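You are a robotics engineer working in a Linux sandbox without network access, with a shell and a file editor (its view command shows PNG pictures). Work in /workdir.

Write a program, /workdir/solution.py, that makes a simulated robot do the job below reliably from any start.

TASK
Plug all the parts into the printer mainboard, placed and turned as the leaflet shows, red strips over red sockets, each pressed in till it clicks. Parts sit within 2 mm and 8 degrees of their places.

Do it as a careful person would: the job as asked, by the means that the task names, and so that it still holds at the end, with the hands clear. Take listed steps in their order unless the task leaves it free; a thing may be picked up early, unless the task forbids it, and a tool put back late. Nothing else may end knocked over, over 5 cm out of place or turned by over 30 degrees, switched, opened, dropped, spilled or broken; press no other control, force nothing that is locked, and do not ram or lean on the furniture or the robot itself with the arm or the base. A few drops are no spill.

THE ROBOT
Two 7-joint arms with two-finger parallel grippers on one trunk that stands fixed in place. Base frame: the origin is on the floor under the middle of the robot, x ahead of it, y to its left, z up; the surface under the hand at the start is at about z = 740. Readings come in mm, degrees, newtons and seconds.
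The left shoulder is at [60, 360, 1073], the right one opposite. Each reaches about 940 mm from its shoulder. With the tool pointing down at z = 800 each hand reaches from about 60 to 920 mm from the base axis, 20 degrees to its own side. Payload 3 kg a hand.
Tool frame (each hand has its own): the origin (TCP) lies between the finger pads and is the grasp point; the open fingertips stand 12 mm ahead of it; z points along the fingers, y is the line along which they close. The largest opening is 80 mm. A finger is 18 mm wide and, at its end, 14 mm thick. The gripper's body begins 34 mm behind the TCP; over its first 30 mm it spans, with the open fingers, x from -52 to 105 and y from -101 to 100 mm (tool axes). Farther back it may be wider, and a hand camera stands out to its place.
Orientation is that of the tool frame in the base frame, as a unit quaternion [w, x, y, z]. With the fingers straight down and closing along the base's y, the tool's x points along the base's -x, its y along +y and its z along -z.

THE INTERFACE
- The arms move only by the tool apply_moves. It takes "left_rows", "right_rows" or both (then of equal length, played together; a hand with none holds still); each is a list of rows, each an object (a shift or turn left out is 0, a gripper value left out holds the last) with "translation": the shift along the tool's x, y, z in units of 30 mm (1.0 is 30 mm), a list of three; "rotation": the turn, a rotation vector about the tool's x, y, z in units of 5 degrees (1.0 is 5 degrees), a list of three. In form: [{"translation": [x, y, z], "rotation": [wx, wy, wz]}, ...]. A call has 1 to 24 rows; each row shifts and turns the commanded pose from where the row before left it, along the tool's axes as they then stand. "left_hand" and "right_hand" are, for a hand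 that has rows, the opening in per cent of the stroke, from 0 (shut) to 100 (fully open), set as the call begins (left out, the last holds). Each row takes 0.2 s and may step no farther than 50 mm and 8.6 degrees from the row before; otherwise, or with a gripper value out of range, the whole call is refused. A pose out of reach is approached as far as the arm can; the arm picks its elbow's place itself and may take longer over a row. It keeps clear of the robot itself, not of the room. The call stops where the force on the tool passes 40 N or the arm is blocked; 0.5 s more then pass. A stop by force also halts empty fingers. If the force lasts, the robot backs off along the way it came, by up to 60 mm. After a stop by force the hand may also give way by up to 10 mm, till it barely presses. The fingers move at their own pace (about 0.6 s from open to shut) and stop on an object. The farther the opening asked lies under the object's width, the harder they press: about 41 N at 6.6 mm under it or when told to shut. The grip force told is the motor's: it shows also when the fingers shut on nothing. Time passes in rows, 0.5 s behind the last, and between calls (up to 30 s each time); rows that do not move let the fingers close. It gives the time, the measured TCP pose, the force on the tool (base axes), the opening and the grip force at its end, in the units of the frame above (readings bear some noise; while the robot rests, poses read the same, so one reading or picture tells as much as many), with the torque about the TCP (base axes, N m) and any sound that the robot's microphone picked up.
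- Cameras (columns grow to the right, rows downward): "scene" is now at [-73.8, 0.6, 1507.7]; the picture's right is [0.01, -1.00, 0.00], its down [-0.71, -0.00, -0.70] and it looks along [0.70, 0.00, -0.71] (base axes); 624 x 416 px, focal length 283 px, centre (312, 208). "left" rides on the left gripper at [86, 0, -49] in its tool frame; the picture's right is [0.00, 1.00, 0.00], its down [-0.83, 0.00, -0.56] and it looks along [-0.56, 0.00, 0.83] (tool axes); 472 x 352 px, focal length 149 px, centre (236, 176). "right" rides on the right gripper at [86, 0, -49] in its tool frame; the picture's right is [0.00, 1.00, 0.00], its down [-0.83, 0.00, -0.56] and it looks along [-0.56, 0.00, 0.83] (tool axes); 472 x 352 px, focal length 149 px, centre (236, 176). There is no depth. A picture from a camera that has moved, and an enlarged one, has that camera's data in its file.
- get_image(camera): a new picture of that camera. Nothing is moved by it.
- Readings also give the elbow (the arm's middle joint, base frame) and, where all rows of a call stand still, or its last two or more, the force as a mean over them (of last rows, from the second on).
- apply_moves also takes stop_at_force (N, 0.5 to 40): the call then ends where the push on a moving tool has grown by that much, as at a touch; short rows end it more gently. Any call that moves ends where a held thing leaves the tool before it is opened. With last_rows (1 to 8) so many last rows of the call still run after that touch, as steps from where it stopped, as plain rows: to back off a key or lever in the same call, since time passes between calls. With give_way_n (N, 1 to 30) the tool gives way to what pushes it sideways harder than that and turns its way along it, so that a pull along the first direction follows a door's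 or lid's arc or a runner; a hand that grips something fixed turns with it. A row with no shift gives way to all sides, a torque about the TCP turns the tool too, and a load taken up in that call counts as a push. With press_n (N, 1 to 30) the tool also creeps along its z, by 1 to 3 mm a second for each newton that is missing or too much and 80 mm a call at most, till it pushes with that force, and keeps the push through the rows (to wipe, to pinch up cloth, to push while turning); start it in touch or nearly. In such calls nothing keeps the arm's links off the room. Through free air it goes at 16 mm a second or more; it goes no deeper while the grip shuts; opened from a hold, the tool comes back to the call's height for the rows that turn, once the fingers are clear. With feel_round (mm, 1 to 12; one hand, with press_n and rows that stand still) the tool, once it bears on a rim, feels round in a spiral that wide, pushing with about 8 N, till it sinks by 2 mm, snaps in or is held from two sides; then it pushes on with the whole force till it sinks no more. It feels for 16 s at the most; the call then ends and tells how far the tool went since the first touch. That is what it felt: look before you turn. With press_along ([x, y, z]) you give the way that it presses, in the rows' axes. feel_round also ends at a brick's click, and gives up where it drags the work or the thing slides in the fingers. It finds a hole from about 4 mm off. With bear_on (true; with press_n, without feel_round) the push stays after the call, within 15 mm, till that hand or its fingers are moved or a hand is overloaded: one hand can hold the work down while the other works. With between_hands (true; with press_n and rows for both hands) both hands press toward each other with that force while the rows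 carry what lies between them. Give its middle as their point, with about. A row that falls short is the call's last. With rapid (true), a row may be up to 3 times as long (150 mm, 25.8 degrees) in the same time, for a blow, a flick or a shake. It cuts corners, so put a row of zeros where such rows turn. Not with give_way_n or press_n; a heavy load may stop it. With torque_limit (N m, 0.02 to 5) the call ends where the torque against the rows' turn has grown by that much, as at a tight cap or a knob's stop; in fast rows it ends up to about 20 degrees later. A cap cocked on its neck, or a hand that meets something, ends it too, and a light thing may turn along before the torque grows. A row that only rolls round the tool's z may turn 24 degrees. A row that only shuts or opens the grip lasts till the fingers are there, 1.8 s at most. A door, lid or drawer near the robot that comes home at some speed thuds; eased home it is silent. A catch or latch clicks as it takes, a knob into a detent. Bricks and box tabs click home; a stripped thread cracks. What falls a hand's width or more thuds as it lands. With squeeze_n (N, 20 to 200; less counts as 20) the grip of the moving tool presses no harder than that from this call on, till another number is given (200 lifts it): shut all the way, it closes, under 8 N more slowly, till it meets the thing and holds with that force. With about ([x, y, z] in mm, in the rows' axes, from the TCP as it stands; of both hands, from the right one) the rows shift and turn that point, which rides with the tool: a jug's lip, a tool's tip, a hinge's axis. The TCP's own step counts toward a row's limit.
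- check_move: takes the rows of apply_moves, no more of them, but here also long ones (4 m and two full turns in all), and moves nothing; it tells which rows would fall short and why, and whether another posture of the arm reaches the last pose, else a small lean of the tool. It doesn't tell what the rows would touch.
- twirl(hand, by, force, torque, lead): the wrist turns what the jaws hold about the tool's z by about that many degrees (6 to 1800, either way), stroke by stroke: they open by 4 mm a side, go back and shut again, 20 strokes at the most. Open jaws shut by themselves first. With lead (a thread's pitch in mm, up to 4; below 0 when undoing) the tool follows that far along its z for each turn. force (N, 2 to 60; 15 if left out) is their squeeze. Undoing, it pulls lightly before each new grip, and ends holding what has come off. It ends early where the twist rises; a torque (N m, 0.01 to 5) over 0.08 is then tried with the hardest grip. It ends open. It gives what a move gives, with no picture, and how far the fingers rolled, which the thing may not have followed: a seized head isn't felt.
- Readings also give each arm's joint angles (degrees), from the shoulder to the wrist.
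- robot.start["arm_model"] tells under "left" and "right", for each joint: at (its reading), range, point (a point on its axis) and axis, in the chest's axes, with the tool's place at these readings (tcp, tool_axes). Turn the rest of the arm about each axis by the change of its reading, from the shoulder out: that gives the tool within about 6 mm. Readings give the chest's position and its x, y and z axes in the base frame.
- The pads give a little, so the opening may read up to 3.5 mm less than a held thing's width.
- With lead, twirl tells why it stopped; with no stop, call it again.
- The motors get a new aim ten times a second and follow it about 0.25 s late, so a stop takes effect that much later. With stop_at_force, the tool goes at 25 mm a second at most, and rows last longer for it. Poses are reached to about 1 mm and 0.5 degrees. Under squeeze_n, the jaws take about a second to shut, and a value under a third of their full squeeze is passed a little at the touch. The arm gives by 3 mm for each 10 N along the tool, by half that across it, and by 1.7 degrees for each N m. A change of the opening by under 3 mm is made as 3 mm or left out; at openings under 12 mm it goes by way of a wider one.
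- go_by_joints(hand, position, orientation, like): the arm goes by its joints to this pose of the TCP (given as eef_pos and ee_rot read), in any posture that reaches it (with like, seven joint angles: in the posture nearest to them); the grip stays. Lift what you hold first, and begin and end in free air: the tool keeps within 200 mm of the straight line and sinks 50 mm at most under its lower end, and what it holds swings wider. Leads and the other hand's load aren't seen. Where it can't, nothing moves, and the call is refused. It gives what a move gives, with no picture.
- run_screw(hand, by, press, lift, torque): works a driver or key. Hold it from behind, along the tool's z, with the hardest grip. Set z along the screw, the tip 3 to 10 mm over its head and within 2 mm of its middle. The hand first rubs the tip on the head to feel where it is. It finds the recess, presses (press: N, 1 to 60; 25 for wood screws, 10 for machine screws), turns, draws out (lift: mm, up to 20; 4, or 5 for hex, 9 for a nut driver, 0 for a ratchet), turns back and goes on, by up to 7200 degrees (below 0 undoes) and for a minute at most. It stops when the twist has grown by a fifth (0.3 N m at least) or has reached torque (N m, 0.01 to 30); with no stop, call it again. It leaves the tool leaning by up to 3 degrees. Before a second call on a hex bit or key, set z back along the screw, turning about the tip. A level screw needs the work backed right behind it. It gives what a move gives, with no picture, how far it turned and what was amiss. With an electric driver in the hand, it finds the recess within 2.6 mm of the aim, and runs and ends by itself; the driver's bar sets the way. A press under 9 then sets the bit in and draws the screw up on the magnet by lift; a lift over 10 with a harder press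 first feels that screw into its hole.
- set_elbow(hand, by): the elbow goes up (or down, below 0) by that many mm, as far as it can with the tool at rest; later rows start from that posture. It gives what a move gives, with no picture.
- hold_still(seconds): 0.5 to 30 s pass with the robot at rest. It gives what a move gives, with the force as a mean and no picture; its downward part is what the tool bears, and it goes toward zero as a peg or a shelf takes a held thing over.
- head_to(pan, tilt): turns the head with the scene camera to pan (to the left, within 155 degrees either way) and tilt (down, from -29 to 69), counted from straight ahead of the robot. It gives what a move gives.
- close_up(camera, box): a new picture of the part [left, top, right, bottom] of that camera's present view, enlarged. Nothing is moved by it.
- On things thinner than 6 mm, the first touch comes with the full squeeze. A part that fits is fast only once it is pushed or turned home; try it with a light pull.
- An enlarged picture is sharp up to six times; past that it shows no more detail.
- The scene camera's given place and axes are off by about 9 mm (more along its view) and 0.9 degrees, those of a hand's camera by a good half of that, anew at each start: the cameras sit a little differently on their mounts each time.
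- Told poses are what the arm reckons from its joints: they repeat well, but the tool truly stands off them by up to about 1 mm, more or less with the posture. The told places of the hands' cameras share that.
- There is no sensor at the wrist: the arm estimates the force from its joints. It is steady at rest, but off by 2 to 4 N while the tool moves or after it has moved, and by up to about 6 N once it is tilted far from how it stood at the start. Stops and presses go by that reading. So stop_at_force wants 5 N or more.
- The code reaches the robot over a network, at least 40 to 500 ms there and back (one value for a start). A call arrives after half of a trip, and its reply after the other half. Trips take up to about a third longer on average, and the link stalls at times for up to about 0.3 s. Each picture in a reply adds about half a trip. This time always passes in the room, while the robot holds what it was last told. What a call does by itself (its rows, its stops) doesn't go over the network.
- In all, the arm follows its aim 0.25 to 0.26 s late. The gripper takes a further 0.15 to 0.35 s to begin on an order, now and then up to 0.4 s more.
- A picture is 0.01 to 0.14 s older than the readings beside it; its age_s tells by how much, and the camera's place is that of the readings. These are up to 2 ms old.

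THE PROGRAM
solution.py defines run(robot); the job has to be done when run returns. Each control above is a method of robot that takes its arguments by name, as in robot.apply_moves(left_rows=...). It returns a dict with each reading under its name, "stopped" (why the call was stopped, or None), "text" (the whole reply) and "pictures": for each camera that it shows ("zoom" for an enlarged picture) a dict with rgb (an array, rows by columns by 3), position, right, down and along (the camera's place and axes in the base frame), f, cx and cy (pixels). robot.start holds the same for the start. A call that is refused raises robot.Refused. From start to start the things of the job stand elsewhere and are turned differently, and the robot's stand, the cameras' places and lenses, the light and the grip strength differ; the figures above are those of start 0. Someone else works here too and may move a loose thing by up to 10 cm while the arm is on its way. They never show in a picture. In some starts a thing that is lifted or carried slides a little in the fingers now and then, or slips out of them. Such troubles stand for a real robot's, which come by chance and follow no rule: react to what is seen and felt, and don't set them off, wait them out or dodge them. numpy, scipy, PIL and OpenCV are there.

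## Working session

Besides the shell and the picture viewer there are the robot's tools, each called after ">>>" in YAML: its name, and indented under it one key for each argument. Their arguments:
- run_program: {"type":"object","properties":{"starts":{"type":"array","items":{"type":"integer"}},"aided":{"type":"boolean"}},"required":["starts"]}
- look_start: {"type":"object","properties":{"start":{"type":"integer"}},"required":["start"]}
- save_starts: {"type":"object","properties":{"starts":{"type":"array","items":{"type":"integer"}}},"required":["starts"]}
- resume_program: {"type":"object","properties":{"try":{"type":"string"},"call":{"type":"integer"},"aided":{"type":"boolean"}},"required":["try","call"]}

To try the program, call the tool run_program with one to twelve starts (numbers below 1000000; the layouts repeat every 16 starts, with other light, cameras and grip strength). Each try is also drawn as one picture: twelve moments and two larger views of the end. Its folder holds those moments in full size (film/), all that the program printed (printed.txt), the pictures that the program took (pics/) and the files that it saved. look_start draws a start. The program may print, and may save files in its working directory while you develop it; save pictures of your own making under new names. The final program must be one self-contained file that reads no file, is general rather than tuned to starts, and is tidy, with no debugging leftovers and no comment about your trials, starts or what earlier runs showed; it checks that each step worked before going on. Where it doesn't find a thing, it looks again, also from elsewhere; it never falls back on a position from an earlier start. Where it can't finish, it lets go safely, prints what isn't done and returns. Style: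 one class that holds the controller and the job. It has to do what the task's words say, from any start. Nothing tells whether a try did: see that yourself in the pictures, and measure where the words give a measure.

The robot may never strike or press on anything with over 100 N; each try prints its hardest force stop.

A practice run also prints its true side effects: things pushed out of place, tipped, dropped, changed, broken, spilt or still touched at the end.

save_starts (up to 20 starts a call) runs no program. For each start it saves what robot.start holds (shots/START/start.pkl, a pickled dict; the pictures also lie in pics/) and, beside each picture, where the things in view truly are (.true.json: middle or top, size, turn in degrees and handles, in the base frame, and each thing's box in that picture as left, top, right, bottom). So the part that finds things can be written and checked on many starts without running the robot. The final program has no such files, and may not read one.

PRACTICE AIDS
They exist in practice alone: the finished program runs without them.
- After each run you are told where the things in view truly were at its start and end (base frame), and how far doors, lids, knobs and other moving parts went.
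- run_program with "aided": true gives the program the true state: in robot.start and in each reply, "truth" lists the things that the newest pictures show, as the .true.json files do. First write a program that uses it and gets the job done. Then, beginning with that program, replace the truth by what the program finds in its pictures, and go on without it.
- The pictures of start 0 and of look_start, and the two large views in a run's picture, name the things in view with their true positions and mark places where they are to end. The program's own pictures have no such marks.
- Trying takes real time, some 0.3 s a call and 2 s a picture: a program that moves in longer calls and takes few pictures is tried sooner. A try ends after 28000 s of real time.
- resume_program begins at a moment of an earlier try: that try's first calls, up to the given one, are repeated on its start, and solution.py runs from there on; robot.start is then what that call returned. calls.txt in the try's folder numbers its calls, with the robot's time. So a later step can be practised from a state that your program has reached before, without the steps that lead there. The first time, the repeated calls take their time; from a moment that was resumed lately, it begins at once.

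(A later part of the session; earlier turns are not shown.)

```bash
cd /workdir && sed -n 420,790p dev/f_job.py
```

```text
                               for step in self.open_steps(kind) for way in kind.ways)
        return Record(spare=spare, step=-step, way=way)

    def can_plug(self, hand, seat):
        """Whether the part sits so in the hand that the hand has room to put it well into its socket."""
        held = self.held[hand]
        T = self.seat(seat.step, seat.way) @ shift(z=0.45 * held.kind.pins) @ inverse(held.pose)
        boxes = gripper_boxes(self.opening(hand) + 1, self.opening(hand) + 5)
        return seat.spare > 0 and T[2, 2] < -0.85 and headroom(T, boxes, self.obstacles(T[:3, 3]), 0.3) > 0.3

    def grasps(self, part, grips, points, give=0.9):
        """The grasps, each with its hand, that the arms reach and the surroundings allow; the best first."""
        found = []
        for grip in grips:
            T = part.pose @ grip
            hands = [hand for hand in HANDS if T[2, 2] < -0.6 and reach(hand, T) > -10]
            grasp = make_grasp(part, grip, points, give) if hands else None
            for hand in hands if grasp else ():
                T = part.pose @ grasp.tool
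                spare = reach(hand, T)
                failures = sum(close(T, U, 10, 20) for U in self.failed_poses)
                merit = (grasp.merit + min(spare, 15) / 10 + 8 * (-T[2, 2] - 1) + min(SIDE[hand] * T[1, 3], 0) / 150
                         - 3 * failures)
                if spare > 0:
                    found.append(Record(**{**vars(grasp), "hand": hand, "part": part, "merit": merit}))
        return sorted(found, key=lambda grasp: -grasp.merit)

    def best_taking(self, giver, kind, held, width):
        """The best top grip for the other hand to take a part that is held so, and to plug it in; if any."""
        options = []
        for top in top_grips(kind):
            spare = self.best_seat(OTHER[giver], kind, top).spare
            grasp = taking_grasp(kind, held, width, top) if spare > 0 else None
            if grasp and grasp.merit > 6.5:
                place, room = handover_pose(giver, held, top, self.failed_poses)
                if room > 0:
                    options.append(Record(top=top, place=place, merit=grasp.merit - 11.5 + min(spare, room, 15) / 10))
        return max(options, key=lambda option: option.merit, default=None)

    def way_to_plug(self, part, points):
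        """The best grasp from which a part gets into the board, with that hand or passed to the other; if any."""
        kind, best = part.kind, None
        for grasp in self.grasps(part, top_grips(kind), points):
            spare = self.best_seat(grasp.hand, kind, grasp.tool).spare
            grasp.merit += 3 + min(spare, 15) / 10
            if spare > 0 and (best is None or grasp.merit > best.merit):
                best = grasp
        for grasp in self.grasps(part, side_grips(kind), points):
            if best and grasp.merit <= best.merit:
                break
            taking = self.best_taking(grasp.hand, kind, inverse(grasp.tool), grasp.width)
            if taking and (best is None or grasp.merit + taking.merit > best.merit):
                best, grasp.merit = grasp, grasp.merit + taking.merit
        return best

    def best_grasp(self, part):
        """The grasp that gets a part into the board, or else one that gets it to a better place; if any."""
        points = self.obstacles(middle_of(part), part)
        direct = self.way_to_plug(part, points)
        if direct and direct.merit > 5:
            return direct
        moving = self.grasps(part, square_grips(part), points)[:1]
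        if not moving or moving[0].merit < 6:
            moving += self.grasps(part, skew_grips(part), points, 3.0)[:1]
        for grasp in moving:
            grasp.merit = min(grasp.merit, 9) - 5
        return max(moving + [direct] * bool(direct), key=lambda grasp: grasp.merit, default=None)

    def best_place(self, hand):
        """The tool's pose that sets the held part down on a free spot, turned so that it is easy to go on from there.

        A part that can't be laid on one of its faces is stood on the table as it hangs.
        """
        held, points = self.held[hand], self.obstacles()
        boxes = gripper_boxes(self.opening(hand), self.opening(hand) + 8)
        spots = [np.array([x, y, TABLE]) for x in (400, 440, 480) for y in range(-300, 301, 50)]
        spots.sort(key=lambda spot: 0.1 * abs(spot[1] - 60 * SIDE[hand]) - min(norm((points - spot)[:, :2]).min(), 100))
        rest = max(held.kind.rests, key=lambda rest: -(rest @ inverse(held.pose))[2, 2])
        hanging = shift(z=-apply(DOWN @ held.pose, held.kind.cloud)[:, 2].min()) @ DOWN @ held.pose
        for lying in (rest, hanging):
            options = []
            for spot in spots:
                near = self.obstacles(spot)
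                for yaw in range(0, 360, 30):
                    part = Record(kind=held.kind, pose=shift(*spot) @ turn(z=yaw) @ lying)
                    T = part.pose @ inverse(held.pose)
                    raised = shift(z=max(0.5 - headroom(T, boxes, NOWHERE, 0), 0) * -T[2, 2])
                    if raised[2, 3] < 8 and reach(hand, T) > 5 and headroom(raised @ T, boxes, near, 8) > 0:
                        onward = self.way_to_plug(part, near) if lying is rest else None
                        options.append((onward.merit if onward else -5, raised @ T))
                if len(options) > 30 or any(merit > 6 for merit, _ in options):
                    break
            if options:
                debug("place", lying is rest, [round(m, 1) for m, _ in options])
                return max(options, key=lambda option: option[0])[1]
        raise RuntimeError(f"there is no place to set the {held.kind.name} down")

    def standing_in(self, part):
        """The open step in whose socket a loose part stands the right way round, if any."""
        for step, way in itertools.product(self.open_steps(part.kind), part.kind.ways):
            T = inverse(self.seat(step, way)) @ part.pose
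            if norm(T[:2, 3]) < 2.5 and -2.5 < T[2, 3] < part.kind.pins - 0.7 and norm(rotvec(T)) < 10:
                return Record(step=step, way=way)
        return None

    # ------------------------------------------------------------ handling

    def take(self, hand, part, grasp):
        """Goes in from the hand's place over a part and shuts the fingers on it; gives it as it is then held."""
        view = self.look_again(hand, part)
        if self.approach(hand, part.pose @ grasp.tool @ shift(z=1.2 * grasp.thin)) > 3:
            raise RuntimeError(f"the fingers didn't get down to the {part.kind.name}")
        self.look_again(hand, part, [view])
        self.grip(hand, 0)
        debug("gripped", self.opening(hand), grasp.width, self.now[f"{hand}_grasp_force"], self.force(hand))
        if not EMPTY < self.opening(hand) < grasp.width + 2:
            self.grip(hand, grasp.opening)
            raise RuntimeError(f"the fingers missed the {part.kind.name}")
        guesses = gripped(part.kind, inverse(self.tool(hand)) @ part.pose)
        return Record(kind=part.kind, pose=guesses[0], guesses=guesses, tries=0, sure=True)

    def pick(self, grasp):
        hand, part = grasp.hand, grasp.part
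        debug("PICK", part.kind.name, middle_of(part), hand, grasp.merit, grasp.opening, grasp.tool[:3, 3], grasp.tool[:3, 2], (part.pose @ grasp.tool)[:3, 2])
        self.failed_poses.append(part.pose @ grasp.tool)
        self.bring(hand, hovering(part.pose @ grasp.tool), grasp.opening)
        self.loose = [other for other in self.loose if other is not part]
        self.hints = [(part.kind.colour, middle_of(part))]
        held = self.held[hand] = self.take(hand, part, grasp)
        self.move(hand, shift(z=6) @ self.aim[hand], 3.0)
        self.withdraw(hand)
        self.look_in_hand(hand, held.guesses)
        self.failed_poses.pop()
        self.hints = []

    def put_down(self, hand):
        held, place = self.held[hand], self.best_place(hand)
        debug("PUT DOWN", held.kind.name, place[:3, 3], place[:3, 2])
        self.bring(hand, hovering(place, self.load(hand)))
        if self.approach(hand, place) > 12:
            raise RuntimeError(f"something is in the way of setting the {held.kind.name} down")
        self.hints = [(held.kind.colour, apply(self.tool(hand) @ held.pose, held.kind.middle))]
        self.held[hand] = None
        self.grip(hand, max(self.opening(hand) + 8, 12))
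        self.withdraw(hand)

    def pass_on(self, giver, taking):
        """The other hand takes the part by its top."""
        taker, held = OTHER[giver], self.held[giver]
        debug("PASS", held.kind.name, giver, taking.merit, taking.place[:3, 2])
        self.failed_poses.append(taking.place)
        self.bring(giver, taking.place)
        self.look_in_hand(giver)
        grasp = taking_grasp(held.kind, held.pose, self.opening(giver) + 1, taking.top)
        part = Record(kind=held.kind, pose=self.tool(giver) @ held.pose)
        if not held.sure or not grasp or grasp.merit < 6.5 or slack(taker, part.pose @ grasp.tool) < 0:
            return
        self.travel(grasp.opening, **{taker: part.pose @ grasp.tool @ shift(z=-40)})
        try:
            self.held = {giver: None, taker: self.take(taker, part, grasp)}
            self.grip(giver, max(self.opening(giver) + 8, 12))
        finally:
            self.play({hand: line(self.aim[hand], self.aim[hand] @ shift(z=-40), 15.0) for hand in HANDS})
        self.failed_poses.pop()
        self.park(giver)
        self.look_in_hand(taker, self.held[taker].guesses)

    def sight_board(self, hand, step, views=()):
        """Fits the board anew as this hand sees it round a socket; gives how far that socket was off."""
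        board, before = self.fixtures[BOARD.name], self.seat(step)
        views = [*views, self.look(hand, before[:3, 3], 130.0)]
        if self.refit(board, views) < 0.5 and self.refit(board, views + [self.look(hand)], 120) < 0.3:
            raise RuntimeError("the mainboard isn't where it was")
        return apart(before, self.seat(step))[0]

    def sight_pins(self, hand, seat):
        """Fits the board, and the part over its socket, as its own hand and the other one see them.

        Gives the part's place relative to its seat.
        """
        own, board = self.look_at_held(hand), self.fixtures[BOARD.name]
        self.sight_board(hand, seat.step, [own])
        side = self.look(OTHER[hand], self.seat(seat.step)[:3, 3])
        others = self.covers([own], board.pose[:3, 3], board) + [(part.kind.shape, part.pose) for part in self.carried()]
        seen = fit(BOARD.shape, board.pose, [side], (4, 3, 2, 2, 1, 1), others, (board.pose, [3, 3, 3, 0.3, 0.3, 0.3]))
        debug("side", seen.share, (seen.pose - board.pose)[:3, 3], rotvec(seen.pose @ inverse(board.pose)))
        side.camera = board.pose @ inverse(seen.pose) @ side.camera
        self.fit_in_hand(hand, [own, side] if seen.share > 0.3 else [own])
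        return (inverse(self.seat(seat.step)) @ self.tool(hand) @ self.held[hand].pose)[:3, 3]

    def push(self, hand, home, limit, mouth=np.inf):
        """Pushes straight down till the part clicks or the force passes the limit, then eases off.

        home is the tool's level with the part seated; higher than mouth over that, the push stays light.
        """
        rest, self.clicked = self.force(hand), False
        while not self.clicked:
            force, height = self.force(hand) - rest, self.tool(hand)[2, 3] - home
            debug("  push", height, force)
            if force[2] > (LIGHT_PUSH if height > mouth else limit) or height < -4 or self.aim[hand][2, 3] < home - 30:
                break
            sideways = 0.1 * (force[:2] - np.clip(force[:2], -1, 1))
            if not self.play({hand: [shift(*sideways, -1.5) @ self.aim[hand]]}):
                break
        debug("pushed", self.clicked, self.tool(hand)[2, 3] - home, self.force(hand) - rest)
        self.move(hand, self.tool(hand))

    def plug(self, hand, seat):
        """Sets the held part into its socket and presses it in, while the other hand watches from the side."""
        held, watcher = self.held[hand], OTHER[hand]
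        kind = held.kind
        debug("PLUG", kind.name, hand, seat.step, seat.way, seat.spare)

        def target(height, x=0.0, y=0.0):
            return self.seat(seat.step) @ shift(x, y, height) @ turn(z=seat.way) @ inverse(held.pose)

        for _ in range(3):
            self.bring(hand, target(CEILING - self.seat(seat.step)[2, 3] + kind.pins))
            view = self.look_at_held(hand)
            self.fit_in_hand(hand, [view])
            if self.sight_board(hand, seat.step, [view]) < 8:
                break
        socket = self.seat(seat.step)
        yaw = heading(socket[:, 1]) - 45 * SIDE[watcher] - heading(socket[:3, 3] - shoulder(watcher))
        self.travel(80.0, **{watcher: self.viewpoint(watcher, socket[:3, 3], 290, 55, yaw)})
        for x, y in AIM_OFFSETS:
            if not self.move(hand, target(kind.pins + 7), 5.0, stop_at_force=8):
                raise RuntimeError(f"the {kind.name} met something over its socket")
            self.sight_pins(hand, seat)
            if not held.sure or not self.can_plug(hand, seat):
                return self.withdraw(hand)
            self.move(hand, target(kind.pins + 3, x, y), 5.0)
            self.hone(hand, target(kind.pins + 3, x, y), 0.2)
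            self.push(hand, target(0)[2, 3], FIRM_PUSH, np.inf if kind.tight else 0.55 * kind.pins)
            debug("ERROR", kind.name, (inverse(self.seat(seat.step)) @ self.tool(hand) @ held.pose)[:3, 3], (x, y))
            if self.clicked:
                break
            offset = self.sight_pins(hand, seat)
            debug("OFFSET", offset)
            if held.sure and offset[2] < kind.pins - 1.5 and norm(offset[:2]) < 2:
                self.push(hand, target(0)[2, 3], FULL_PUSH)
                break
            self.move(hand, shift(z=5) @ self.aim[hand], 2.0)
        else:
            held.sure = False
            return self.withdraw(hand)
        self.held[hand] = None
        self.grip(hand, max(self.opening(hand) + 6, 12))
        self.withdraw(hand)
        self.check_seated(hand, kind, seat, self.clicked)

    def press_home(self, part, seat):
        """Presses with shut fingers on the top of a part that stands in its socket."""
        kind = part.kind
        grips = [shift(z=kind.top + TIP) @ turn(z=yaw) @ DOWN for yaw in (0, 180)]
        hand, grip = max(itertools.product(HANDS, grips), key=lambda way: reach(way[0], self.seat(seat.step) @ way[1]))
        debug("PRESS", kind.name, hand, seat.step)
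        self.loose = [other for other in self.loose if other is not part]
        self.bring(hand, hovering(self.seat(seat.step) @ grip), 12.0)
        self.sight_board(hand, seat.step)
        self.grip(hand, 0)
        self.move(hand, shift(z=kind.pins + 3) @ self.seat(seat.step) @ grip, 5.0, stop_at_force=8)
        self.push(hand, (self.seat(seat.step) @ grip)[2, 3], FULL_PUSH)
        self.withdraw(hand)
        self.grip(hand, 40)
        self.check_seated(hand, kind, seat, True)

    def check_seated(self, hand, kind, seat, pressed):
        """Counts a step as done if its part was pressed home and is seen to sit in its place."""
        part = Record(kind=kind, pose=self.seat(seat.step, seat.way))
        self.hints = [(kind.colour, middle_of(part))]
        if pressed:
            self.seated[seat.step] = seat.way
            try:
                self.sight_board(hand, seat.step)
            finally:
                del self.seated[seat.step]
            part.pose = self.seat(seat.step, seat.way)
            self.look_again(hand, part)
            debug("SEATED", kind.name, (inverse(self.seat(seat.step, seat.way)) @ part.pose)[:3, 3], rotvec(inverse(self.seat(seat.step, seat.way)) @ part.pose))
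            if close(part.pose, self.seat(seat.step, seat.way), 2, 8):
                self.seated[seat.step], self.hints = seat.way, []

    # ------------------------------------------------------------ the job

    def advance(self, kind):
        """Does the next thing that brings a part of this kind nearer to its socket."""
        if not self.fixtures_known:
            self.find_fixtures()
        for hand, held in self.held.items():
            if held:
                held.tries += 1
                if held.kind is kind and held.sure and held.tries <= 3:
                    seat = self.best_seat(hand, kind, inverse(held.pose))
                    if self.can_plug(hand, seat):
                        return self.plug(hand, seat)
                    taking = self.best_taking(hand, kind, held.pose, self.opening(hand) + 1)
                    if taking:
                        return self.pass_on(hand, taking)
                return self.put_down(hand)
        if any(kind is missing for missing in self.wanted()):
            self.find_parts()
        parts = [part for part in self.loose if part.kind is kind]
        for part in parts:
            if self.standing_in(part):
                return self.press_home(part, self.standing_in(part))
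        grasps = [grasp for grasp in map(self.best_grasp, parts) if grasp]
        if not grasps:
            self.loose = [part for part in self.loose if part.kind is not kind]
            raise RuntimeError(f"no {kind.name} is found that can be taken")
        return self.pick(max(grasps, key=lambda grasp: grasp.merit))

    def back_off(self):
        """After a setback: notes what has left the hands, and takes them clear of the table."""
        self.fixtures_known = False
        for hand in HANDS:
            self.aim[hand] = self.aim[hand] if close(self.aim[hand], self.tool(hand), 15, 5) else self.tool(hand)
            held = self.held[hand]
            if held:
                self.grip(hand, 0)
            if held and self.opening(hand) < EMPTY:
                self.hints = [(held.kind.colour, np.array([*(self.tool(hand) @ held.pose)[:2, 3], TABLE + 10]))]
                self.held[hand] = None
            if self.tool(hand)[2, 3] < CEILING + TIP:
                self.withdraw(hand)
        for hand in sorted(HANDS, key=lambda hand: -SIDE[hand] * self.tool(hand)[1, 3]):
            self.park(hand)

    def work_on(self, kind):
        """Plugs in all parts of a kind, unless it goes wrong too often."""
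        setbacks, clear = self.setbacks, True
        for _ in range(20 + 8 * len(self.open_steps(kind))):
            if not self.open_steps(kind) or self.setbacks > setbacks + 8:
                break
            try:
                if not clear:
                    self.back_off()
                clear = True
                self.advance(kind)
            except (RuntimeError, self.robot.Refused) as setback:
                debug("SETBACK", kind.name, setback)
                self.setbacks, clear = self.setbacks + 1, False

    def finish(self):
        """Sets down what the hands still hold, and takes them clear."""
        self.back_off()
        for hand in HANDS:
            if self.held[hand]:
                self.put_down(hand)
                self.park(hand)

    def run(self):
        for kind in KINDS:
            self.work_on(kind)
        for _ in range(3):
            try:
                self.finish()
                break
            except (RuntimeError, self.robot.Refused) as setback:
                debug("SETBACK", "finish", setback)
                self.setbacks += 1
        missing = [STEPS[step][0].name for step in range(len(STEPS)) if step not in self.seated]
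        print(f"Not plugged in: {', '.join(missing)}." if missing else "All parts are plugged in.")


def run(robot):
    Assembly(robot).run()
```

```bash
cd /workdir && cat dev/e_plan.py dev/a_geom.py
```

```text
from d_search import *
# ---------------------------------------------------------------- the arms, and ways to take hold

HANDS = ("left", "right")
OTHER = {"left": "right", "right": "left"}
SIDE = {"left": 1, "right": -1}
DOWN = turn(y=180)
MOUNT = pose((86, 0, -49), np.array([[0, 1, 0], [-0.82708, 0, -0.56209], [-0.56209, 0, 0.82708]]).T)
TIP, PAD_BACK, PAD_SIDE = 12.0, -5.6, 8.9
CEILING = TABLE + 48  # nothing but the leaflet stands higher, wherever it may have been moved to
NOWHERE = np.empty((0, 3))
BACK_CLOUD = point_cloud([("", box((-54, -31), 40, (-70, -45)))], 5.0)
FINGER_CLOUD = point_cloud([("", box(2 * PAD_SIDE, span, (-25, TIP))) for span in ((-14.4, -0.1), (0.1, 14.4))], 1.2)


def shoulder(hand):
    return np.array([60.0, 360.0 * SIDE[hand], 1073.0])


def posture(hand, T):
    """For the arm with its elbow up: the last joint's roll from mid-range, and the slack to the nearest limit."""
    along, flange = T[:3, 2], T[:3, 3] - 207 * T[:3, 2] - shoulder(hand)
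    forearm = radial = unit(flange * [1, 1, 0])
    for _ in range(5):
        lead = forearm + 0.2 * radial
        out = unit(lead - (lead @ along) * along + 1e-9)
        wrist = flange - 88 * out
        span = norm(wrist)
        fold = np.arccos(min((span ** 2 + 392.8 ** 2 - 326.6 ** 2) / (2 * 392.8 * span), 1))
        pitch = np.arcsin(wrist[2] / span) - fold - np.radians(12.1)
        forearm = unit(wrist * [1, 1, 0]) * np.cos(pitch) + [0, 0, np.sin(pitch)]
    bend, tilt = np.degrees(np.arccos(np.clip([forearm @ along, -along[2]], -1, 1)))
    roll = wrap(np.degrees(np.arctan2(out @ T[:3, 1], -out @ T[:3, 0])) - 45 * SIDE[hand])
    return roll, min(712 - span, span - 240, max(bend - 14, 20 - tilt, 75 - abs(roll)), 163 - abs(roll))


def slack(hand, T):
    return posture(hand, T)[1]


def reach(hand, T):
    """The arm's slack at a grasp and on its way in; a hand doesn't go far over to the other's side."""
    return min(slack(hand, T), slack(hand, T @ shift(z=-45)), 260 + SIDE[hand] * T[1, 3])


def nearer_hand(point):
    return "left" if point[1] > 20 else "right"


def line(A, B, step=45.0, roll=0.0):
    """Poses a row apart from A to B, eased at both ends, that on the way roll the last joint by this much."""
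    unrolled = B @ turn(z=-roll)

    def at(share):
        return between(A, unrolled, share) @ turn(z=roll * share)

    angle = 4 * max(apart(at(share), at(share + 0.25))[1] for share in (0, 0.375, 0.75))
    count = int(np.ceil(max(apart(A, B)[0] / step, angle / min(8.0, step), 1e-6)))
    strides = np.array([0.5] + [1.0] * (count - 1) + [0.5]) if count > 1 else np.ones(1)
    return [at(share) for share in np.cumsum(strides) / strides.sum()]


def gripper_boxes(width, opening, load=0.0):
    """The room that the gripper takes while it shuts from the opening to the width, and on its way in.

    Each box is (low x, high x, low y, high y, front z) in the tool's frame; it is mirrored in y and endless backward.
    """
    inner, outer = width / 2, opening / 2
    boxes = [(-9, 9, inner, outer + 14.4, TIP), (-9, 9, inner, outer + 19, PAD_BACK), (-9, 9, inner, outer + 24, -11),
             (-11, 11, inner, outer + 28, -17), (-31, 31, 0, 101, -34), (-52, 105, 0, 20, -34), (-52, 52, 0, 52, -70)]
    return boxes + ([(-20, 20, 0, 20, TIP + load)] if load else [])


def headroom(T, boxes, points, margin, floor=TABLE):
    """How far the tool can go on along its z till it meets the floor or one of the points."""
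    x, y, z = apply(inverse(T), points).T
    y = np.abs(y)
    lowest = min(T[2, 3] + min(T[2, 0] * x0, T[2, 0] * x1) - abs(T[2, 1]) * y1 + T[2, 2] * front
                 for x0, x1, _, y1, front in boxes)
    room = (lowest - floor) / max(-T[2, 2], 0.2)
    for x0, x1, y0, y1, front in boxes:
        under = (x > x0 - margin) & (x < x1 + margin) & (y > y0 - margin) & (y < y1 + margin)
        room = min(room, z[under].min(initial=np.inf) - front)
    return room


def hovering(T, load=0.0):
    """The pose back along the tool's z from which a hand goes in to this one."""
    return T @ shift(z=min(headroom(T, gripper_boxes(0, 40, load), NOWHERE, 0, CEILING), -40))


def pinch(local, give=0.9):
    """Of points in the tool's frame: the middle and width of what the pads meet, and the patch that both share.

    give is how much farther the pads may come as the thing turns between them.
    """
    within = local[(np.abs(local[:, 0]) < PAD_SIDE) & (local[:, 2] > PAD_BACK) & (local[:, 2] < TIP - 0.5)]
    if len(within) < 10:
        return 0.0, 0.0, np.zeros(2)
    low, high = within[:, 1].min(), within[:, 1].max()
    one, two = within[within[:, 1] < low + give][:, ::2], within[within[:, 1] > high - give][:, ::2]
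    return (low + high) / 2, high - low, np.minimum(one.max(0), two.max(0)) - np.maximum(one.min(0), two.min(0))


def make_grasp(part, deepest, points, give=0.9):
    """The grasp that comes as near to the deepest one (in the part's frame) as the surroundings let it, if any."""
    local = apply(inverse(deepest), part.kind.cloud)
    passed = local[(np.abs(local[:, 0]) < PAD_SIDE + 1) & (local[:, 2] < TIP + 0.3), 1]
    if not len(passed):
        return None
    deepest, width, best = deepest @ shift(y=(passed.min() + passed.max()) / 2), np.ptp(passed), None
    for gap, margin in ((4.0, 3.0), (2.5, 1.5), (1.6, 0.7)):
        opening = max(width + 2 * gap, 12.0)
        short = max(0.5 - headroom(part.pose @ deepest, gripper_boxes(width, opening), points, margin), 0)
        if short > 25:
            continue
        T = deepest @ shift(z=-short)
        middle, held, patch = pinch(apply(inverse(T), part.kind.cloud), give)
        merit = np.sqrt(np.prod(np.clip(patch, 0, 7))) + margin
        if patch.min() > 1.2 and patch.max() > 2.5 and abs(middle) < gap - 1 and (best is None or merit > best.merit):
            best = Record(tool=T, opening=opening, width=held, merit=merit, thin=patch[1] < 3)
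        if short == 0:
            break
    return best


def gripped(kind, T):
    """Where a part at this pose in the tool's frame gets to as the fingers shut: squared up by them, or as it was."""
    jaws = T[:3, np.argmax(np.abs(T[1, :3]))]
    middle = apply(T, kind.middle)
    square = shift(*middle) @ pose(axes=Rotation.align_vectors([[0, np.sign(jaws[1]), 0]], [jaws])[0].as_matrix())
    poses = [square @ shift(*-middle) @ T] + [T] * int(abs(jaws[1]) < np.cos(np.radians(5)))
    return [shift(y=-pinch(apply(U, kind.cloud))[0]) @ U for U in poses]


def top_grips(kind):
    """Tool poses, in the part's frame, that can plug the part in: from its top, shutting along its y."""
    return [shift(z=kind.tips + TIP) @ turn(z=yaw) @ DOWN for yaw in (0, 180)]


def side_grips(kind):
    """Tool poses that hold the part's lower end, with the camera on the pins' side, and leave its top free."""
    corners = [(x, 0, z) for x in (-PAD_SIDE, PAD_SIDE) for z in (PAD_BACK, TIP)]
    for yaw, lean, more in itertools.product((0, 90, 180, 270), (-8, 0, 8, 16, 24, 35, 50, 70, 90), (0, 3, 6)):
        T = turn(z=yaw) @ turn(y=90 - lean) @ shift(z=-4)
        yield shift(z=kind.split + more - apply(T, corners)[:, 2].max()) @ T


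def square_grips(part):
    """Tool poses that shut along one of the part's axes, from above."""
    down = -part.pose[2, :3]
    for jaws in np.vstack([np.eye(3), -np.eye(3)]):
        if abs(jaws @ down) < 0.7:
            along = unit(down - (down @ jaws) * jaws)
            T = pose(part.kind.middle, np.c_[np.cross(jaws, along), jaws, along])
            for lean, offset in itertools.product((0, -12, 12, -24, 24, -36, 36, -48, 48), (0, -4, 4, -8, 8, -12, 12)):
                yield T @ turn(y=lean) @ shift(offset, 0, -4)


def skew_grips(part):
    """Tool poses that shut along any level line, from above."""
    middle = inverse(part.pose) @ pose(apply(part.pose, part.kind.middle))
    for yaw, lean, offset in itertools.product(range(0, 360, 15), (0, -16, 16, -32, 32, -48, 48), (0, -5, 5, -10, 10)):
        yield middle @ turn(z=yaw) @ DOWN @ turn(y=lean) @ shift(offset, 0, -4)


def taking_grasp(kind, held, width, top):
    """The grasp with which the other hand takes a part, held so in fingers this far apart, by its top."""
    level = shift(z=2 * TABLE) @ inverse(held)
    giver = np.vstack([BACK_CLOUD, FINGER_CLOUD + np.sign(FINGER_CLOUD) * [0, width / 2, 0]])
    return make_grasp(Record(kind=kind, pose=level @ held), top, apply(level, giver))


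def handover_pose(giver, held, grip, failed):
    """The best pose for a hand that holds a part so, for the other to take it with this grip; and its slack."""
    taker = held @ grip
    across = unit([0, 0, 1] - taker[:3, 2])
    down = [0, 0, 1] + taker[:3, 2] + 0.02 * np.array([1, 0, 0])
    down = unit(down - (down @ across) * across)
    wanted = np.array([[0, -SIDE[giver], 0], [0, 0, -1], [SIDE[giver], 0, 0]]).T
    level = pose(axes=wanted @ np.array([across, down, np.cross(across, down)]))
    boxes, options = gripper_boxes(20, 30), []
    for yaw, roll in itertools.product((0, -15, 15, -30, 30), (0, -20, 20, -40, 40)):
        T = turn(z=yaw) @ turn(y=roll) @ level
        T[:3, 3] = np.array([470, 0, TABLE + 105]) - T[:3, :3] @ held[:3, 3]
        lowest = min(apply(tool, [(x, side * y, z) for x0, x1, _, y, z in boxes for x in (x0, x1) for side in (-1, 1)])[:, 2].min()
                     for tool in (T, T @ taker))
        T[2, 3] += max(TABLE + 60 - lowest, 0)
        spare = min(slack(giver, T), slack(OTHER[giver], T @ taker), slack(OTHER[giver], T @ taker @ shift(z=-40)))
        failures = sum(close(T, U, 40, 25) for U in failed)
        options.append((min(spare, 15) - 0.1 * np.hypot(yaw, roll) - 12 * failures, spare, T))
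        if spare > 15 and not failures:
            break
    return max(options, key=lambda option: option[0])[:0:-1]


def middle_of(part):
    return apply(part.pose, part.kind.middle)


def settled(part, fixtures):
    """The part's pose, put square on the level or into the holder where it is seen to rest."""
    T, kind = part.pose, part.kind
    for thing in fixtures:
        for own, at in thing.kind.holders:
            for home in (thing.pose @ shift(*at) @ turn(z=yaw) for yaw in (0, 180) if own is kind):
                if close(T, home, 3.5, 6):
                    return home
    rest = min(kind.rests, key=lambda rest: norm(rest[2, :3] - T[2, :3]))
    if norm(rest[2, :3] - T[2, :3]) < np.radians(3):
        level = turn(*np.degrees(np.cross(T[:3, :3] @ rest[2, :3], [0, 0, 1])))
        T = shift(*apply(T, kind.middle)) @ level @ shift(*-apply(T, kind.middle)) @ T
    floors = [TABLE] + [TABLE + thing.kind.floor for thing in fixtures if np.all(
        np.abs(apply(inverse(thing.pose) @ T, kind.middle)[:2]) < thing.kind.half)]
    gap = min(np.array(floors) - apply(T, kind.cloud)[:, 2].min(), key=abs)
    return shift(z=gap if gap > -2 else 0) @ T
"""Plugs the loose parts into the printer mainboard in the leaflet's order.

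Lengths are in mm and angles in degrees; a pose is a 4x4 matrix.
"""
import itertools
from types import SimpleNamespace as Record

import cv2
import numpy as np
from scipy.ndimage import gaussian_filter1d
from scipy.spatial import ConvexHull
from scipy.spatial.transform import Rotation

# ---------------------------------------------------------------- poses


def pose(at=(0, 0, 0), axes=None):
    T = np.eye(4)
    T[:3, 3] = at
    if axes is not None:
        T[:3, :3] = axes
    return T


def turn(x=0.0, y=0.0, z=0.0):
    """The pose that only turns, by this rotation vector."""
    return pose(axes=cv2.Rodrigues(np.radians([x, y, z], dtype=float))[0])


def shift(x=0.0, y=0.0, z=0.0):
    return pose((x, y, z))


def inverse(T):
    return pose(-T[:3, :3].T @ T[:3, 3], T[:3, :3].T)


def apply(T, points):
    return np.asarray(points) @ T[:3, :3].T + T[:3, 3]


def rotvec(T):
    return Rotation.from_matrix(T[:3, :3]).as_rotvec(degrees=True)


def norm(v):
    return np.linalg.norm(v, axis=-1)


def unit(v):
    return np.asarray(v) / norm(v)[..., None]


def apart(A, B):
    """Distance and angle between two poses."""
    return norm(A[:3, 3] - B[:3, 3]), norm(rotvec(inverse(A) @ B))


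def close(A, B, distance, angle):
    return np.all(np.array(apart(A, B)) < [distance, angle])


def between(A, B, share):
    """The pose that lies this share of the straight way from A to B."""
    axes = A[:3, :3] @ turn(*share * rotvec(inverse(A) @ B))[:3, :3]
    return pose(A[:3, 3] + share * (B[:3, 3] - A[:3, 3]), axes)


def heading(v):
    return np.degrees(np.arctan2(v[1], v[0]))


def wrap(angle):
    return (angle + 180) % 360 - 180


# ---------------------------------------------------------------- shapes


def box(x, y, z, bevel=0.0):
    """Corners of a box. A span is (low, high), or a width centred on zero."""
    spans = np.array([(-s / 2, s / 2) if np.isscalar(s) else s for s in (x, y, z)], float)
    corners = np.array(list(itertools.product(*spans)))
    if not bevel:
        return corners
    inward = bevel * np.sign(spans.mean(1) - corners)
    return np.vstack([corners + inward * (1 - np.eye(3)[k]) for k in range(3)])


def make_shape(solids, doubt=0.6):
    """A rigid thing made of convex solids, given as (colour, corners) pairs.

    doubt is how much it counts against a pose where a picture doesn't show those colours.
    """
    planes, colours, edges, ranges, clouds = [], [], [], [], []
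    corner_count = 0
    for colour, corners in solids:
        hull = ConvexHull(corners)
        _, first, face = np.unique(hull.equations.round(4) + 0.0, axis=0, return_index=True, return_inverse=True)
        face = face.ravel() + len(planes)
        for k, (triangle, neighbours) in enumerate(zip(hull.simplices + corner_count, hull.neighbors)):
            edges += [(triangle[i - 1], triangle[i - 2], face[k], face[n])
                      for i, n in enumerate(neighbours) if face[k] < face[n]]
        ranges.append(slice(len(planes), len(planes) + len(first)))
        planes += list(hull.equations[first])
        colours += [colour] * len(first)
        clouds.append(np.asarray(corners, float))
        corner_count += len(corners)
    planes = np.array(planes)
    keys = [f"{colour} {normal.round(1) + 0.0}" for colour, normal in zip(colours, planes[:, :3])]
    return Record(planes=planes, colours=np.array(colours), edges=np.array(edges), ranges=ranges, clouds=clouds,
                  corners=np.vstack(clouds), starts=np.cumsum([0] + [len(c) for c in clouds[:-1]]),
                  shades=np.unique(keys, return_inverse=True)[1], doubt=doubt)


def point_cloud(solids, spacing):
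    """Points that cover the faces and edges of convex solids."""
    points = []
    for _, corners in solids:
        hull = ConvexHull(corners)
        for a, b in corners[np.unique(np.sort(hull.simplices[:, [0, 1, 1, 2, 2, 0]].reshape(-1, 2)), axis=0)]:
            points.append(np.linspace(a, b, 2 + int(norm(b - a) / spacing)))
        for plane in np.unique(hull.equations.round(4) + 0.0, axis=0):
            axes = np.linalg.svd(plane[None, :3])[2][1:]
            flat = corners @ axes.T
            grid = np.stack(np.meshgrid(*map(np.arange, flat.min(0), flat.max(0), [spacing] * 2)), -1).reshape(-1, 2)
            grid = grid @ axes - plane[3] * plane[:3]
            points.append(grid[(grid @ hull.equations[:, :3].T + hull.equations[:, 3] < 0.05).all(1)])
    points = np.vstack(points)
    return points[np.unique(np.round(points / [spacing, spacing, spacing / 2] / 0.7), axis=0, return_index=True)[1]]
```

```bash
cd /workdir && cat dev/b_models.py dev/c_match.py
```

```text
from a_geom import *
# ---------------------------------------------------------------- the things of the job
# A part's origin is where it rests on its socket, with the pins toward -z. In the board,
# all axes agree: x runs to the right of the leaflet's view from above, y to its top.

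TABLE = 740.0


def pin_rows(pitch, top):
    solids = []
    for colour, x in (("red", -pitch / 2), ("black", pitch / 2)):
        solids += [(colour, box(2.2, 20.3, (0, 2.5)) + [x, 0, 0]), (colour, box(2.7, 20.3, (top, 4.4)) + [x, 0, 0])]
        solids += [("gold", box(0.66, 0.66, (-6, 0)) + [x, 2.54 * k - 8.89, 0]) for k in range(8)]
    return solids


def driver_solids():
    fins = [("blue", box(1.0, 14.0, (6.6, 16.5)) + [1.98 * k, 0, 0]) for k in range(-2, 3)]
    return pin_rows(12.7, 4.1) + fins + [("grey", box(15.3, 20.4, (2.5, 4.1))), ("blue", box(8.92, 14.0, (4.1, 6.6)))]


def wireless_solids():
    shield = box(15.3, 18.3, (4.0, 7.15), 0.4) + [0, -4.1, 0]
    return pin_rows(22.86, 4.0) + [("blue", box(26.0, 34.0, (2.5, 4.0))), ("grey", shield)]


def relay_solids():
    pins = [("metal", box(0.67, 2.6, (-5.8, 0)) + [x, y, 0]) for x in (-5, 5) for y in (-5.6, 5.6)]
    return [("orange", box(15.5, 20.05, (0, 15.9), 0.68))] + pins


def terminal_solids():
    solids = [("green", box(20.42, 13.12, (0, 16.15), 0.8)), ("green", box(18.0, 7.03, (-7.9, 0.6), 0.58))]
    ring = [(1.68 * np.cos(a), y, 10.1 + 1.68 * np.sin(a)) for a in np.radians(range(22, 360, 45)) for y in (-7.3, 7.3)]
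    for x in (-7.6, -2.53, 2.53, 7.6):
        solids += [("metal mark", np.array(ring) + [x, 0, 0]), ("black mark", box(3.2, 4.8, (16.15, 16.25)) + [x, 0, 0])]
    return solids


def fuse_solids(colour):
    blades = [("metal", box(5.2, 0.55, (-6.45, 0)) + [x, 0, 0]) for x in (-4.7, 4.7)]
    return [(colour, box(18.7, 4.55, (0, 11.0), 0.58)), (colour, box(19.3, 5.5, (10.5, 12.5), 0.46))] + blades


def card_solids():
    return [("black", box(24.05, 2.15, (-12, 20))), ("yellow mark", box(20.2, (-1.12, -1.07), (0.5, 18.1)))]


def resting_poses(solids):
    """The poses in which a thing lies stably on the level z = 0."""
    volumes = [ConvexHull(corners).volume for _, corners in solids]
    centre = np.average([corners.mean(0) for _, corners in solids], 0, volumes)
    corners = np.vstack([corners for _, corners in solids])
    rests = []
    for plane in np.unique(ConvexHull(corners).equations.round(4) + 0.0, axis=0):
        T = pose((0, 0, -plane[3]), Rotation.align_vectors([[0, 0, -1]], [plane[:3]])[0].as_matrix())
        feet = apply(T, corners) - apply(T, centre) * [1, 1, 0]
        if ConvexHull(feet[feet[:, 2] < 0.05, :2]).equations[:, 2].max() < -1.5:
            rests.append(T)
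    return rests


def make_kind(name, solids, colour, tips, split, twins=(), two_way=False, tight=False):
    """A kind of part. The plugging hand's fingertips come down to the height tips; a hand that passes it on
    holds it below the height split. Moved by one of its twins, it looks much the same. A tight one meets
    its socket's springs at the mouth, any other only near its seat."""
    shape, solids = make_shape(solids), [solid for solid in solids if "mark" not in solid[0]]
    low, high = shape.corners.min(0), shape.corners.max(0)
    return Record(name=name, shape=shape, whole=shape, colour=colour, tips=tips, split=split, tight=tight,
                  ways=(0, 180) if two_way else (0,), twins=list(twins) + [turn(z=180)] * (not two_way),
                  rests=resting_poses(solids), middle=(low + high) / 2, pins=-low[2], top=high[2],
                  cloud=point_cloud(solids, 0.8))


def turned_about(height, *angles):
    return [shift(z=height) @ turn(y=angle) @ shift(z=-height) for angle in angles]


PIN_STEPS = [shift(y=2.54), shift(y=-2.54)]
DRIVER = make_kind("stepper driver", driver_solids(), "blue", 5.4, 4.8, PIN_STEPS + [shift(x=2), shift(x=-2)])
WIRELESS = make_kind("wireless module", wireless_solids(), "blue", -2.0, -2.0, PIN_STEPS, tight=True)
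RELAY = make_kind("heater relay", relay_solids(), "orange", 3.0, 6.0, turned_about(8, 90, 180, 270),
                  two_way=True, tight=True)
TERMINAL = make_kind("terminal block", terminal_solids(), "green", 3.0, 5.5, two_way=True)
FUSES = [make_kind(f"{colour} fuse", fuse_solids(colour), colour, 2.0, 5.0, turned_about(6.25, 180),
                   two_way=True, tight=True) for colour in ("yellow", "blue", "red")]
CARD = make_kind("memory card", card_solids(), "yellow", 5.0, 6.0, turned_about(4, 180), tight=True)
KINDS = [DRIVER, WIRELESS, RELAY, TERMINAL, *FUSES, CARD]

# The leaflet's steps in their order: which kind of part goes where on the board.
STEPS = [(DRIVER, (x, 34, 20.2)) for x in (-42, -13, 16, 45, 74)]
STEPS += [(WIRELESS, (68, -26, 20.2)), (RELAY, (-2, -6, 19.8)), (TERMINAL, (-75, 34, 21.8)), (TERMINAL, (-75, -2, 21.8))]
STEPS += [(fuse, (x, -40, 20.9)) for fuse, x in zip(FUSES, (-75, -41, -7))] + [(CARD, (30, -44, 24.0))]


def sockets(kind, at, floor, wall, colours):
    """The sockets for a kind of part, each a block with a dark slot in its top."""
    rows, slot = {DRIVER.name: ((-6.35, 6.35), (2.8, 20.5)), WIRELESS.name: ((-11.43, 11.43), (2.8, 20.5)),
                  RELAY.name: ((-5, 5), (2.85, 15.9)), TERMINAL.name: ((0,), (19.85, 8.8)),
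                  CARD.name: ((0,), (25.8, 3.9))}.get(kind.name, ((0,), (16.4, 2.85)))
    solids = []
    for x, colour in zip(rows, colours):
        place = [at[0] + x, at[1], 0]
        solids += [(colour, box(slot[0] + 2 * wall, slot[1] + 2 * wall, (floor, at[2])) + place),
                   (f"black slot in {colour}", box(*slot, (at[2], at[2] + 0.01)) + place)]
    return solids


def walls(length, width, height):
    return [("grey wall", corners + offset) for side in (-1, 1) for corners, offset in (
        (box(3.8, width, (0, height)), [side * (length - 3.8) / 2, 0, 0]),
        (box(length - 7.6, 3.8, (0, height)), [0, side * (width - 3.8) / 2, 0]))]


def make_fixture(name, solids, plain, holders=(), spacing=1.5):
    """A thing that stands on the table; its plain solids have no edges that are worth fitting."""
    *half, floor = plain[0][1].max(0) if holders else (0, 0, 0)
    return Record(name=name, shape=make_shape(solids), whole=make_shape(solids + plain, 0.1), holders=holders,
                  half=half, floor=floor,
                  cloud=point_cloud([s for s in solids + plain if "slot" not in s[0]], spacing))


def make_board():
    solids = walls(195.7, 125.7, 13.7) + [("black", box(13.9, 13.9, (12, 13.4)) + [30, -8, 0])]
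    solids += [("black", box(6.45, 9.05, (12, 13.9)) + [x, -8, 0]) for x in (-49, -38, -27)]
    for kind, at in STEPS:
        colours = {RELAY.name: ["grey white"] * 2, TERMINAL.name: ["green"], CARD.name: ["grey metal"]}
        if any(kind is fuse for fuse in FUSES):
            solids += sockets(kind, at, 12, 2.0, ["black holder"])
        else:
            solids += sockets(kind, at, 12, 1.22, colours.get(kind.name, ["red", "black"]))
        if kind is DRIVER:
            solids.append(("grey white", box(12.1, 5.1, (12, 17.4)) + [at[0], 52.5, 0]))
    return make_fixture("mainboard", solids, [("board", box(188.1, 118.1, (0, 12)))], STEPS)


def make_tray(name, holders):
    solids = walls(200, 160, 8.7)
    for kind, at in holders:
        solids += sockets(kind, at, 4, 2.6, ["grey holder"] * 2)
    return make_fixture(name, solids, [("grey floor", box(192.4, 152.4, (0, 4)))], holders)


def make_leaflet():
    def sheet(outline, front, back):
        return apply(shift(z=5) @ turn(x=-30), [(u, y, v) for u, v in outline for y in (front, back)])

    paper = [("grey", sheet(itertools.product((-210, 210), (0, 298)), 0, 8))]
    dark = [[(72, 11), (72, 80), (179, 80), (179, 11)], [(-88, 33), (-70, 87), (37, 65), (18, 11)],
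            [(-197, 204), (-183, 242), (-105, 226), (-116, 187)]]
    pale = [[(-200, 28), (-200, 74), (-103, 65), (-118, 10)], [(-70, 100), (-52, 161), (200, 161), (200, 96)],
            [(-100, 195), (-83, 244), (200, 238), (200, 182)]]
    stand = [("grey", box(420, (0, 193), (0, 3)))]
    leaflet = make_fixture("leaflet", paper + [("dark", sheet(outline, -0.1, 0)) for outline in dark],
                           [("pale", sheet(outline, -0.1, 0)) for outline in pale], spacing=6.0)
    leaflet.cloud = point_cloud(stand + [("", sheet(itertools.product((-215, 215), (0, 303)), -5, 13))], 6.0)
    return leaflet


BOARD, LEAFLET = make_board(), make_leaflet()
DRIVER_TRAY = make_tray("driver tray", [(WIRELESS if (x, y) == (62, -38) else DRIVER, (x, y, 12.4))
                                        for x in (-62, 0, 62) for y in (-38, 38)])
FUSE_TRAY = make_tray("fuse tray", [(TERMINAL, (-62, 45, 14.4)), (TERMINAL, (0, 45, 14.4)), (RELAY, (62, 45, 12.4)),
                                    (FUSES[0], (-62, -40, 13)), (FUSES[1], (-31, 2, 13)), (FUSES[2], (0, -40, 13)),
                                    (CARD, (62, -40, 16))])


def finger_solids(opening):
    """The two fingers as the cameras see them, in the tool's frame."""
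    outlines = [("black", [(0, -5.6), (0, 9.75), (9.37, 9.75), (9.37, -5.6)]),
                ("grey", [(9.37, -5.6), (9.37, 9.75), (14.2, 9.75), (14.4, -5.6)]),
                ("grey", [(8.1, -5.6), (14.4, -5.6), (26.9, -22), (18.6, -22)])]
    return [(colour, np.array([(x, side * (y + opening / 2), z) for x in (-8.9, 8.9) for y, z in outline]))
            for colour, outline in outlines for side in (-1, 1)]
from a_geom import *
# ---------------------------------------------------------------- fitting shapes to pictures

BACKGROUND, HIDDEN = -1, -2


def make_view(picture, camera):
    """A picture with its lens and its camera's pose."""
    lens = np.array([[picture["f"], 0, picture["cx"] - 0.5], [0, picture["f"], picture["cy"] - 0.5], [0, 0, 1]])
    return Record(rgb=picture["rgb"].astype(np.float32), lens=lens, camera=camera, cache={})


def told_camera(picture):
    axes = np.array([picture["right"], picture["down"], picture["along"]], float).T
    return pose(picture["position"], Rotation.from_matrix(axes).as_matrix())


def project(view, points):
    q = apply(inverse(view.camera), points) @ view.lens.T
    return q[..., :2] / np.maximum(q[..., 2:], 1e-3)


def sight(view, pixels):
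    """Directions of the lines of sight through these pixels."""
    pixels = np.asarray(pixels, float)
    rays = np.concatenate([pixels, np.ones_like(pixels[..., :1])], -1) @ np.linalg.inv(view.lens).T
    return unit(rays @ view.camera[:3, :3].T)


def on_level(view, pixels, z):
    """Where the lines of sight through these pixels reach the height z."""
    rays, eye = sight(view, pixels), view.camera[:3, 3]
    return eye + rays * ((z - eye[2]) / np.minimum(rays[..., 2:], -1e-3))


def in_picture(view, pixels, border=0.0):
    return np.all((pixels >= border) & (pixels <= np.array(view.rgb.shape[1::-1]) - 1 - border), -1)


def cast(shape, T, view, pixels):
    """For each pixel the shape's nearest face, or BACKGROUND, and its inverse depth."""
    to_camera = inverse(view.camera) @ T
    normals = shape.planes[:, :3] @ to_camera[:3, :3].T
    height = shape.planes[:, 3] - normals @ to_camera[:3, 3]
    ramps = -normals @ np.linalg.inv(view.lens) / np.where(np.abs(height) < 1e-9, 1e-9, height)[:, None]
    outline = project(view, apply(T, shape.corners))
    lows, highs = np.minimum.reduceat(outline, shape.starts), np.maximum.reduceat(outline, shape.starts)
    face, nearness = np.full(len(pixels), BACKGROUND), np.zeros(len(pixels))
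    u, v = np.ascontiguousarray(pixels.T)
    if not len(pixels):
        return face, nearness
    for k in np.flatnonzero(np.all((highs > pixels.min(0)) & (lows < pixels.max(0)), 1)):
        faces = shape.ranges[k]
        front = height[faces] > 0
        inside = np.flatnonzero((u > lows[k, 0]) & (u < highs[k, 0]) & (v > lows[k, 1]) & (v < highs[k, 1]))
        if not len(inside) or not front.any():
            continue
        w = ramps[faces, :1] * u[inside] + ramps[faces, 1:2] * v[inside] + ramps[faces, 2:]
        enter = w[front].min(0)
        hit = (enter > w[~front].max(0)) & (enter > nearness[inside])
        face[inside[hit]] = faces.start + np.flatnonzero(front)[w[front][:, hit].argmin(0)]
        nearness[inside[hit]] = enter[hit]
    return face, nearness


def seen_faces(shape, T, view, pixels, others=()):
    """The face that shows at each pixel; HIDDEN where one of the other things is in front."""
    flat = pixels.reshape(-1, 2)
    face, nearness = cast(shape, T, view, flat)
    for other, place in others:
        cover = cast(other, place, view, flat)[1]
        face[(face >= 0) & (cover > nearness)] = HIDDEN
    return face.reshape(pixels.shape[:-1])


def edge_samples(shape, T, view, spacing, others):
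    """Points on the shape's visible edges, with their pixels and the edges' normals in the picture."""
    eye = apply(inverse(T), view.camera[:3, 3])
    front = shape.planes[:, :3] @ eye + shape.planes[:, 3] > 0
    edges = shape.edges[front[shape.edges[:, 2]] | front[shape.edges[:, 3]]]
    ends = project(view, apply(T, shape.corners))[edges[:, :2]]
    length = norm(ends[:, 1] - ends[:, 0])
    counts = np.minimum(np.floor(length / spacing + 0.2), 60).astype(int)
    which = np.repeat(np.arange(len(edges)), counts)
    share = (np.arange(len(which)) - np.repeat(np.cumsum(counts) - counts, counts) + 0.5) / counts[which]
    edges, run = edges[which], unit(ends[which, 1] - ends[which, 0])
    points = shape.corners[edges[:, 0]] * (1 - share[:, None]) + shape.corners[edges[:, 1]] * share[:, None]
    pixels, normals = project(view, apply(T, points)), run[:, ::-1] * [1, -1]
    keep = np.flatnonzero(in_picture(view, pixels, 6))
    sides = seen_faces(shape, T, view, pixels[keep, None] + normals[keep, None] * [[-0.1], [0.1]], others)
    own = (sides[:, :, None] == edges[keep, None, 2:]).any((1, 2))
    shades = np.where(sides >= 0, shape.shades[sides], sides)
    keep = keep[own & (shades[:, 0] != shades[:, 1]) & (sides != HIDDEN).all(1)]
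    spans = (length[which] / counts[which] * norm(points - eye) / view.lens[0, 0])[keep]
    return Record(points=points[keep], pixels=pixels[keep], normals=normals[keep], spans=spans)


def expected_profiles(shape, faces, profiles):
    """Paints lines across the edges: a colour for each kind of face, and local colours for the background."""
    labels = np.where(faces >= 0, shape.shades[faces], faces)
    change = np.ones(labels.shape, bool)
    change[:, 1:] = labels[:, 1:] != labels[:, :-1]
    stretch = np.cumsum(change).reshape(labels.shape) - 1
    borders = change.astype(np.float32)
    borders[:, 0] = 0
    trust = (1e-3 + np.exp(-25 * gaussian_filter1d(borders, 3.0, axis=1, mode="constant"))).ravel()
    group = np.where(labels >= 0, labels, shape.shades.max() + 1 + stretch).ravel()
    sums = np.stack([np.bincount(group, trust * channel) for channel in profiles.reshape(-1, 3).T], 1)
    colours = sums / np.maximum(np.bincount(group, trust), 1e-9)[:, None]
    return colours[group].reshape(profiles.shape).astype(np.float32)


def match_edges(shape, T, view, scale, others=()):
    """How far each visible edge point lies from its edge in the picture, and how well the two agree."""
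    found = edge_samples(shape, T, view, 3 + 2 * scale, others)
    count = len(found.points)
    found.offsets, found.quality, found.contrast = np.zeros((3, count))
    if not count:
        return found
    if scale not in view.cache:
        view.cache[scale] = cv2.GaussianBlur(view.rgb, (0, 0), 0.7 * scale)
    half, reach, step = 9, 9, 0.5 * scale
    along = (np.arange(-half - reach, half + reach) + 0.5) * step
    lines = (found.pixels[:, None] + found.normals[:, None] * along[:, None]).astype(np.float32)
    beside = (found.normals[:, None, ::-1] * [1, -1] * 1.2 * scale).astype(np.float32)
    profiles = sum(cv2.remap(view.cache[scale], lines + k * beside, None, cv2.INTER_LINEAR,
                             borderMode=cv2.BORDER_REPLICATE) for k in (-1, 0, 1)) / 3
    faces = seen_faces(shape, T, view, lines.astype(float), others)
    painted = expected_profiles(shape, faces, profiles)
    wanted = np.diff(gaussian_filter1d(painted, np.hypot(0.7 * scale, 0.9) / step, axis=1, mode="nearest"), axis=1)
    wanted, slopes = wanted[:, reach:-reach], np.diff(profiles, axis=1)
    window = np.exp(-0.5 * (np.arange(1 - half, half) / 4.0) ** 2).astype(np.float32)
    energy = (wanted ** 2).sum(2) @ window
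    shifted = np.lib.stride_tricks.sliding_window_view(slopes, 2 * half - 1, axis=1)
    product = np.einsum("ndct,ntc->nd", shifted, wanted * window[:, None], optimize=True)
    power = np.lib.stride_tricks.sliding_window_view((slopes ** 2).sum(2), 2 * half - 1, axis=1) @ window
    agreement = 2 * product / (energy[:, None] + power + 2.0)
    best = np.argmax(agreement[:, 1:-1] * (1 - 0.3 * (np.arange(1 - reach, reach) / reach) ** 2), 1) + 1
    likeness = product / np.sqrt(power + 0.25 * energy[:, None] + 2.0)
    low, mid, high = (likeness[np.arange(count), best + k] for k in (-1, 0, 1))
    nudge = np.clip(0.5 * (high - low) / np.maximum(2 * mid - low - high, 1e-6), -1, 1)
    found.offsets = (best - reach + nudge) * step
    found.quality = np.clip(agreement[np.arange(count), best], 0, 1)
    found.contrast = energy / (energy + 25.0) * (faces[:, half + reach - 5:half + reach + 5] != HIDDEN).all(1)
    return found


def edge_jacobian(view, points, normals, centre):
    """Pixels of edge movement for each mm of shift and each degree of turn about the centre."""
    q = apply(inverse(view.camera), points)
    pull = np.c_[normals, -(normals * q[:, :2]).sum(1) / q[:, 2]] * view.lens[0, 0] / q[:, 2:]
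    pull = pull @ view.camera[:3, :3].T
    return np.c_[pull, np.radians(np.cross(points - centre, pull))]


def fit(shape, T, views, scales=(4, 4, 2, 2, 1, 1, 1), others=(), prior=None):
    """Moves the shape till its edges lie on those in the views.

    prior is (pose, spread): six spreads, for the shift along and the turn about the base's axes.
    Gives the pose, with the share and the length of the edges that are found in place.
    """
    share = length = 0.0
    for scale in scales:
        matches = [(view, match_edges(shape, T, view, scale, others)) for view in views]
        weights = np.concatenate([m.contrast * m.quality ** 2 for _, m in matches])
        if weights.sum() < 4:
            return Record(pose=T, share=0.0, length=0.0)
        centre = T[:3, 3]
        J = np.vstack([edge_jacobian(view, apply(T, m.points), m.normals, centre) for view, m in matches]) / scale
        offsets = np.concatenate([m.offsets for _, m in matches]) / scale
        stiffness, pull = np.diag([0.5] * 3 + [0.05] * 3), np.zeros(6)
        if prior is not None:
            belief = np.diag(4.0 / np.square(prior[1]))
            stiffness = stiffness + belief
            pull = belief @ np.r_[prior[0][:3, 3] - centre, rotvec(prior[0] @ inverse(T))]
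        step = np.zeros(6)
        for width in (4.0, 2.5, 1.5, 1.0, 0.7, 0.7):
            robust = weights / (1 + ((offsets - J @ step) / width) ** 2) ** 2
            step = np.linalg.solve(J.T @ (J * robust[:, None]) + stiffness, J.T @ (robust * offsets) + pull)
        T = pose(centre + step[:3], turn(*step[3:])[:3, :3] @ T[:3, :3])
        contrast = np.concatenate([m.contrast for _, m in matches])
        placed = contrast * np.concatenate([m.quality for _, m in matches]) * np.exp(-0.5 * (offsets - J @ step) ** 2)
        share = placed.sum() / contrast.sum()
        length = placed @ np.concatenate([m.spans for _, m in matches]) / len(views)
    return Record(pose=T, share=share, length=length)
```

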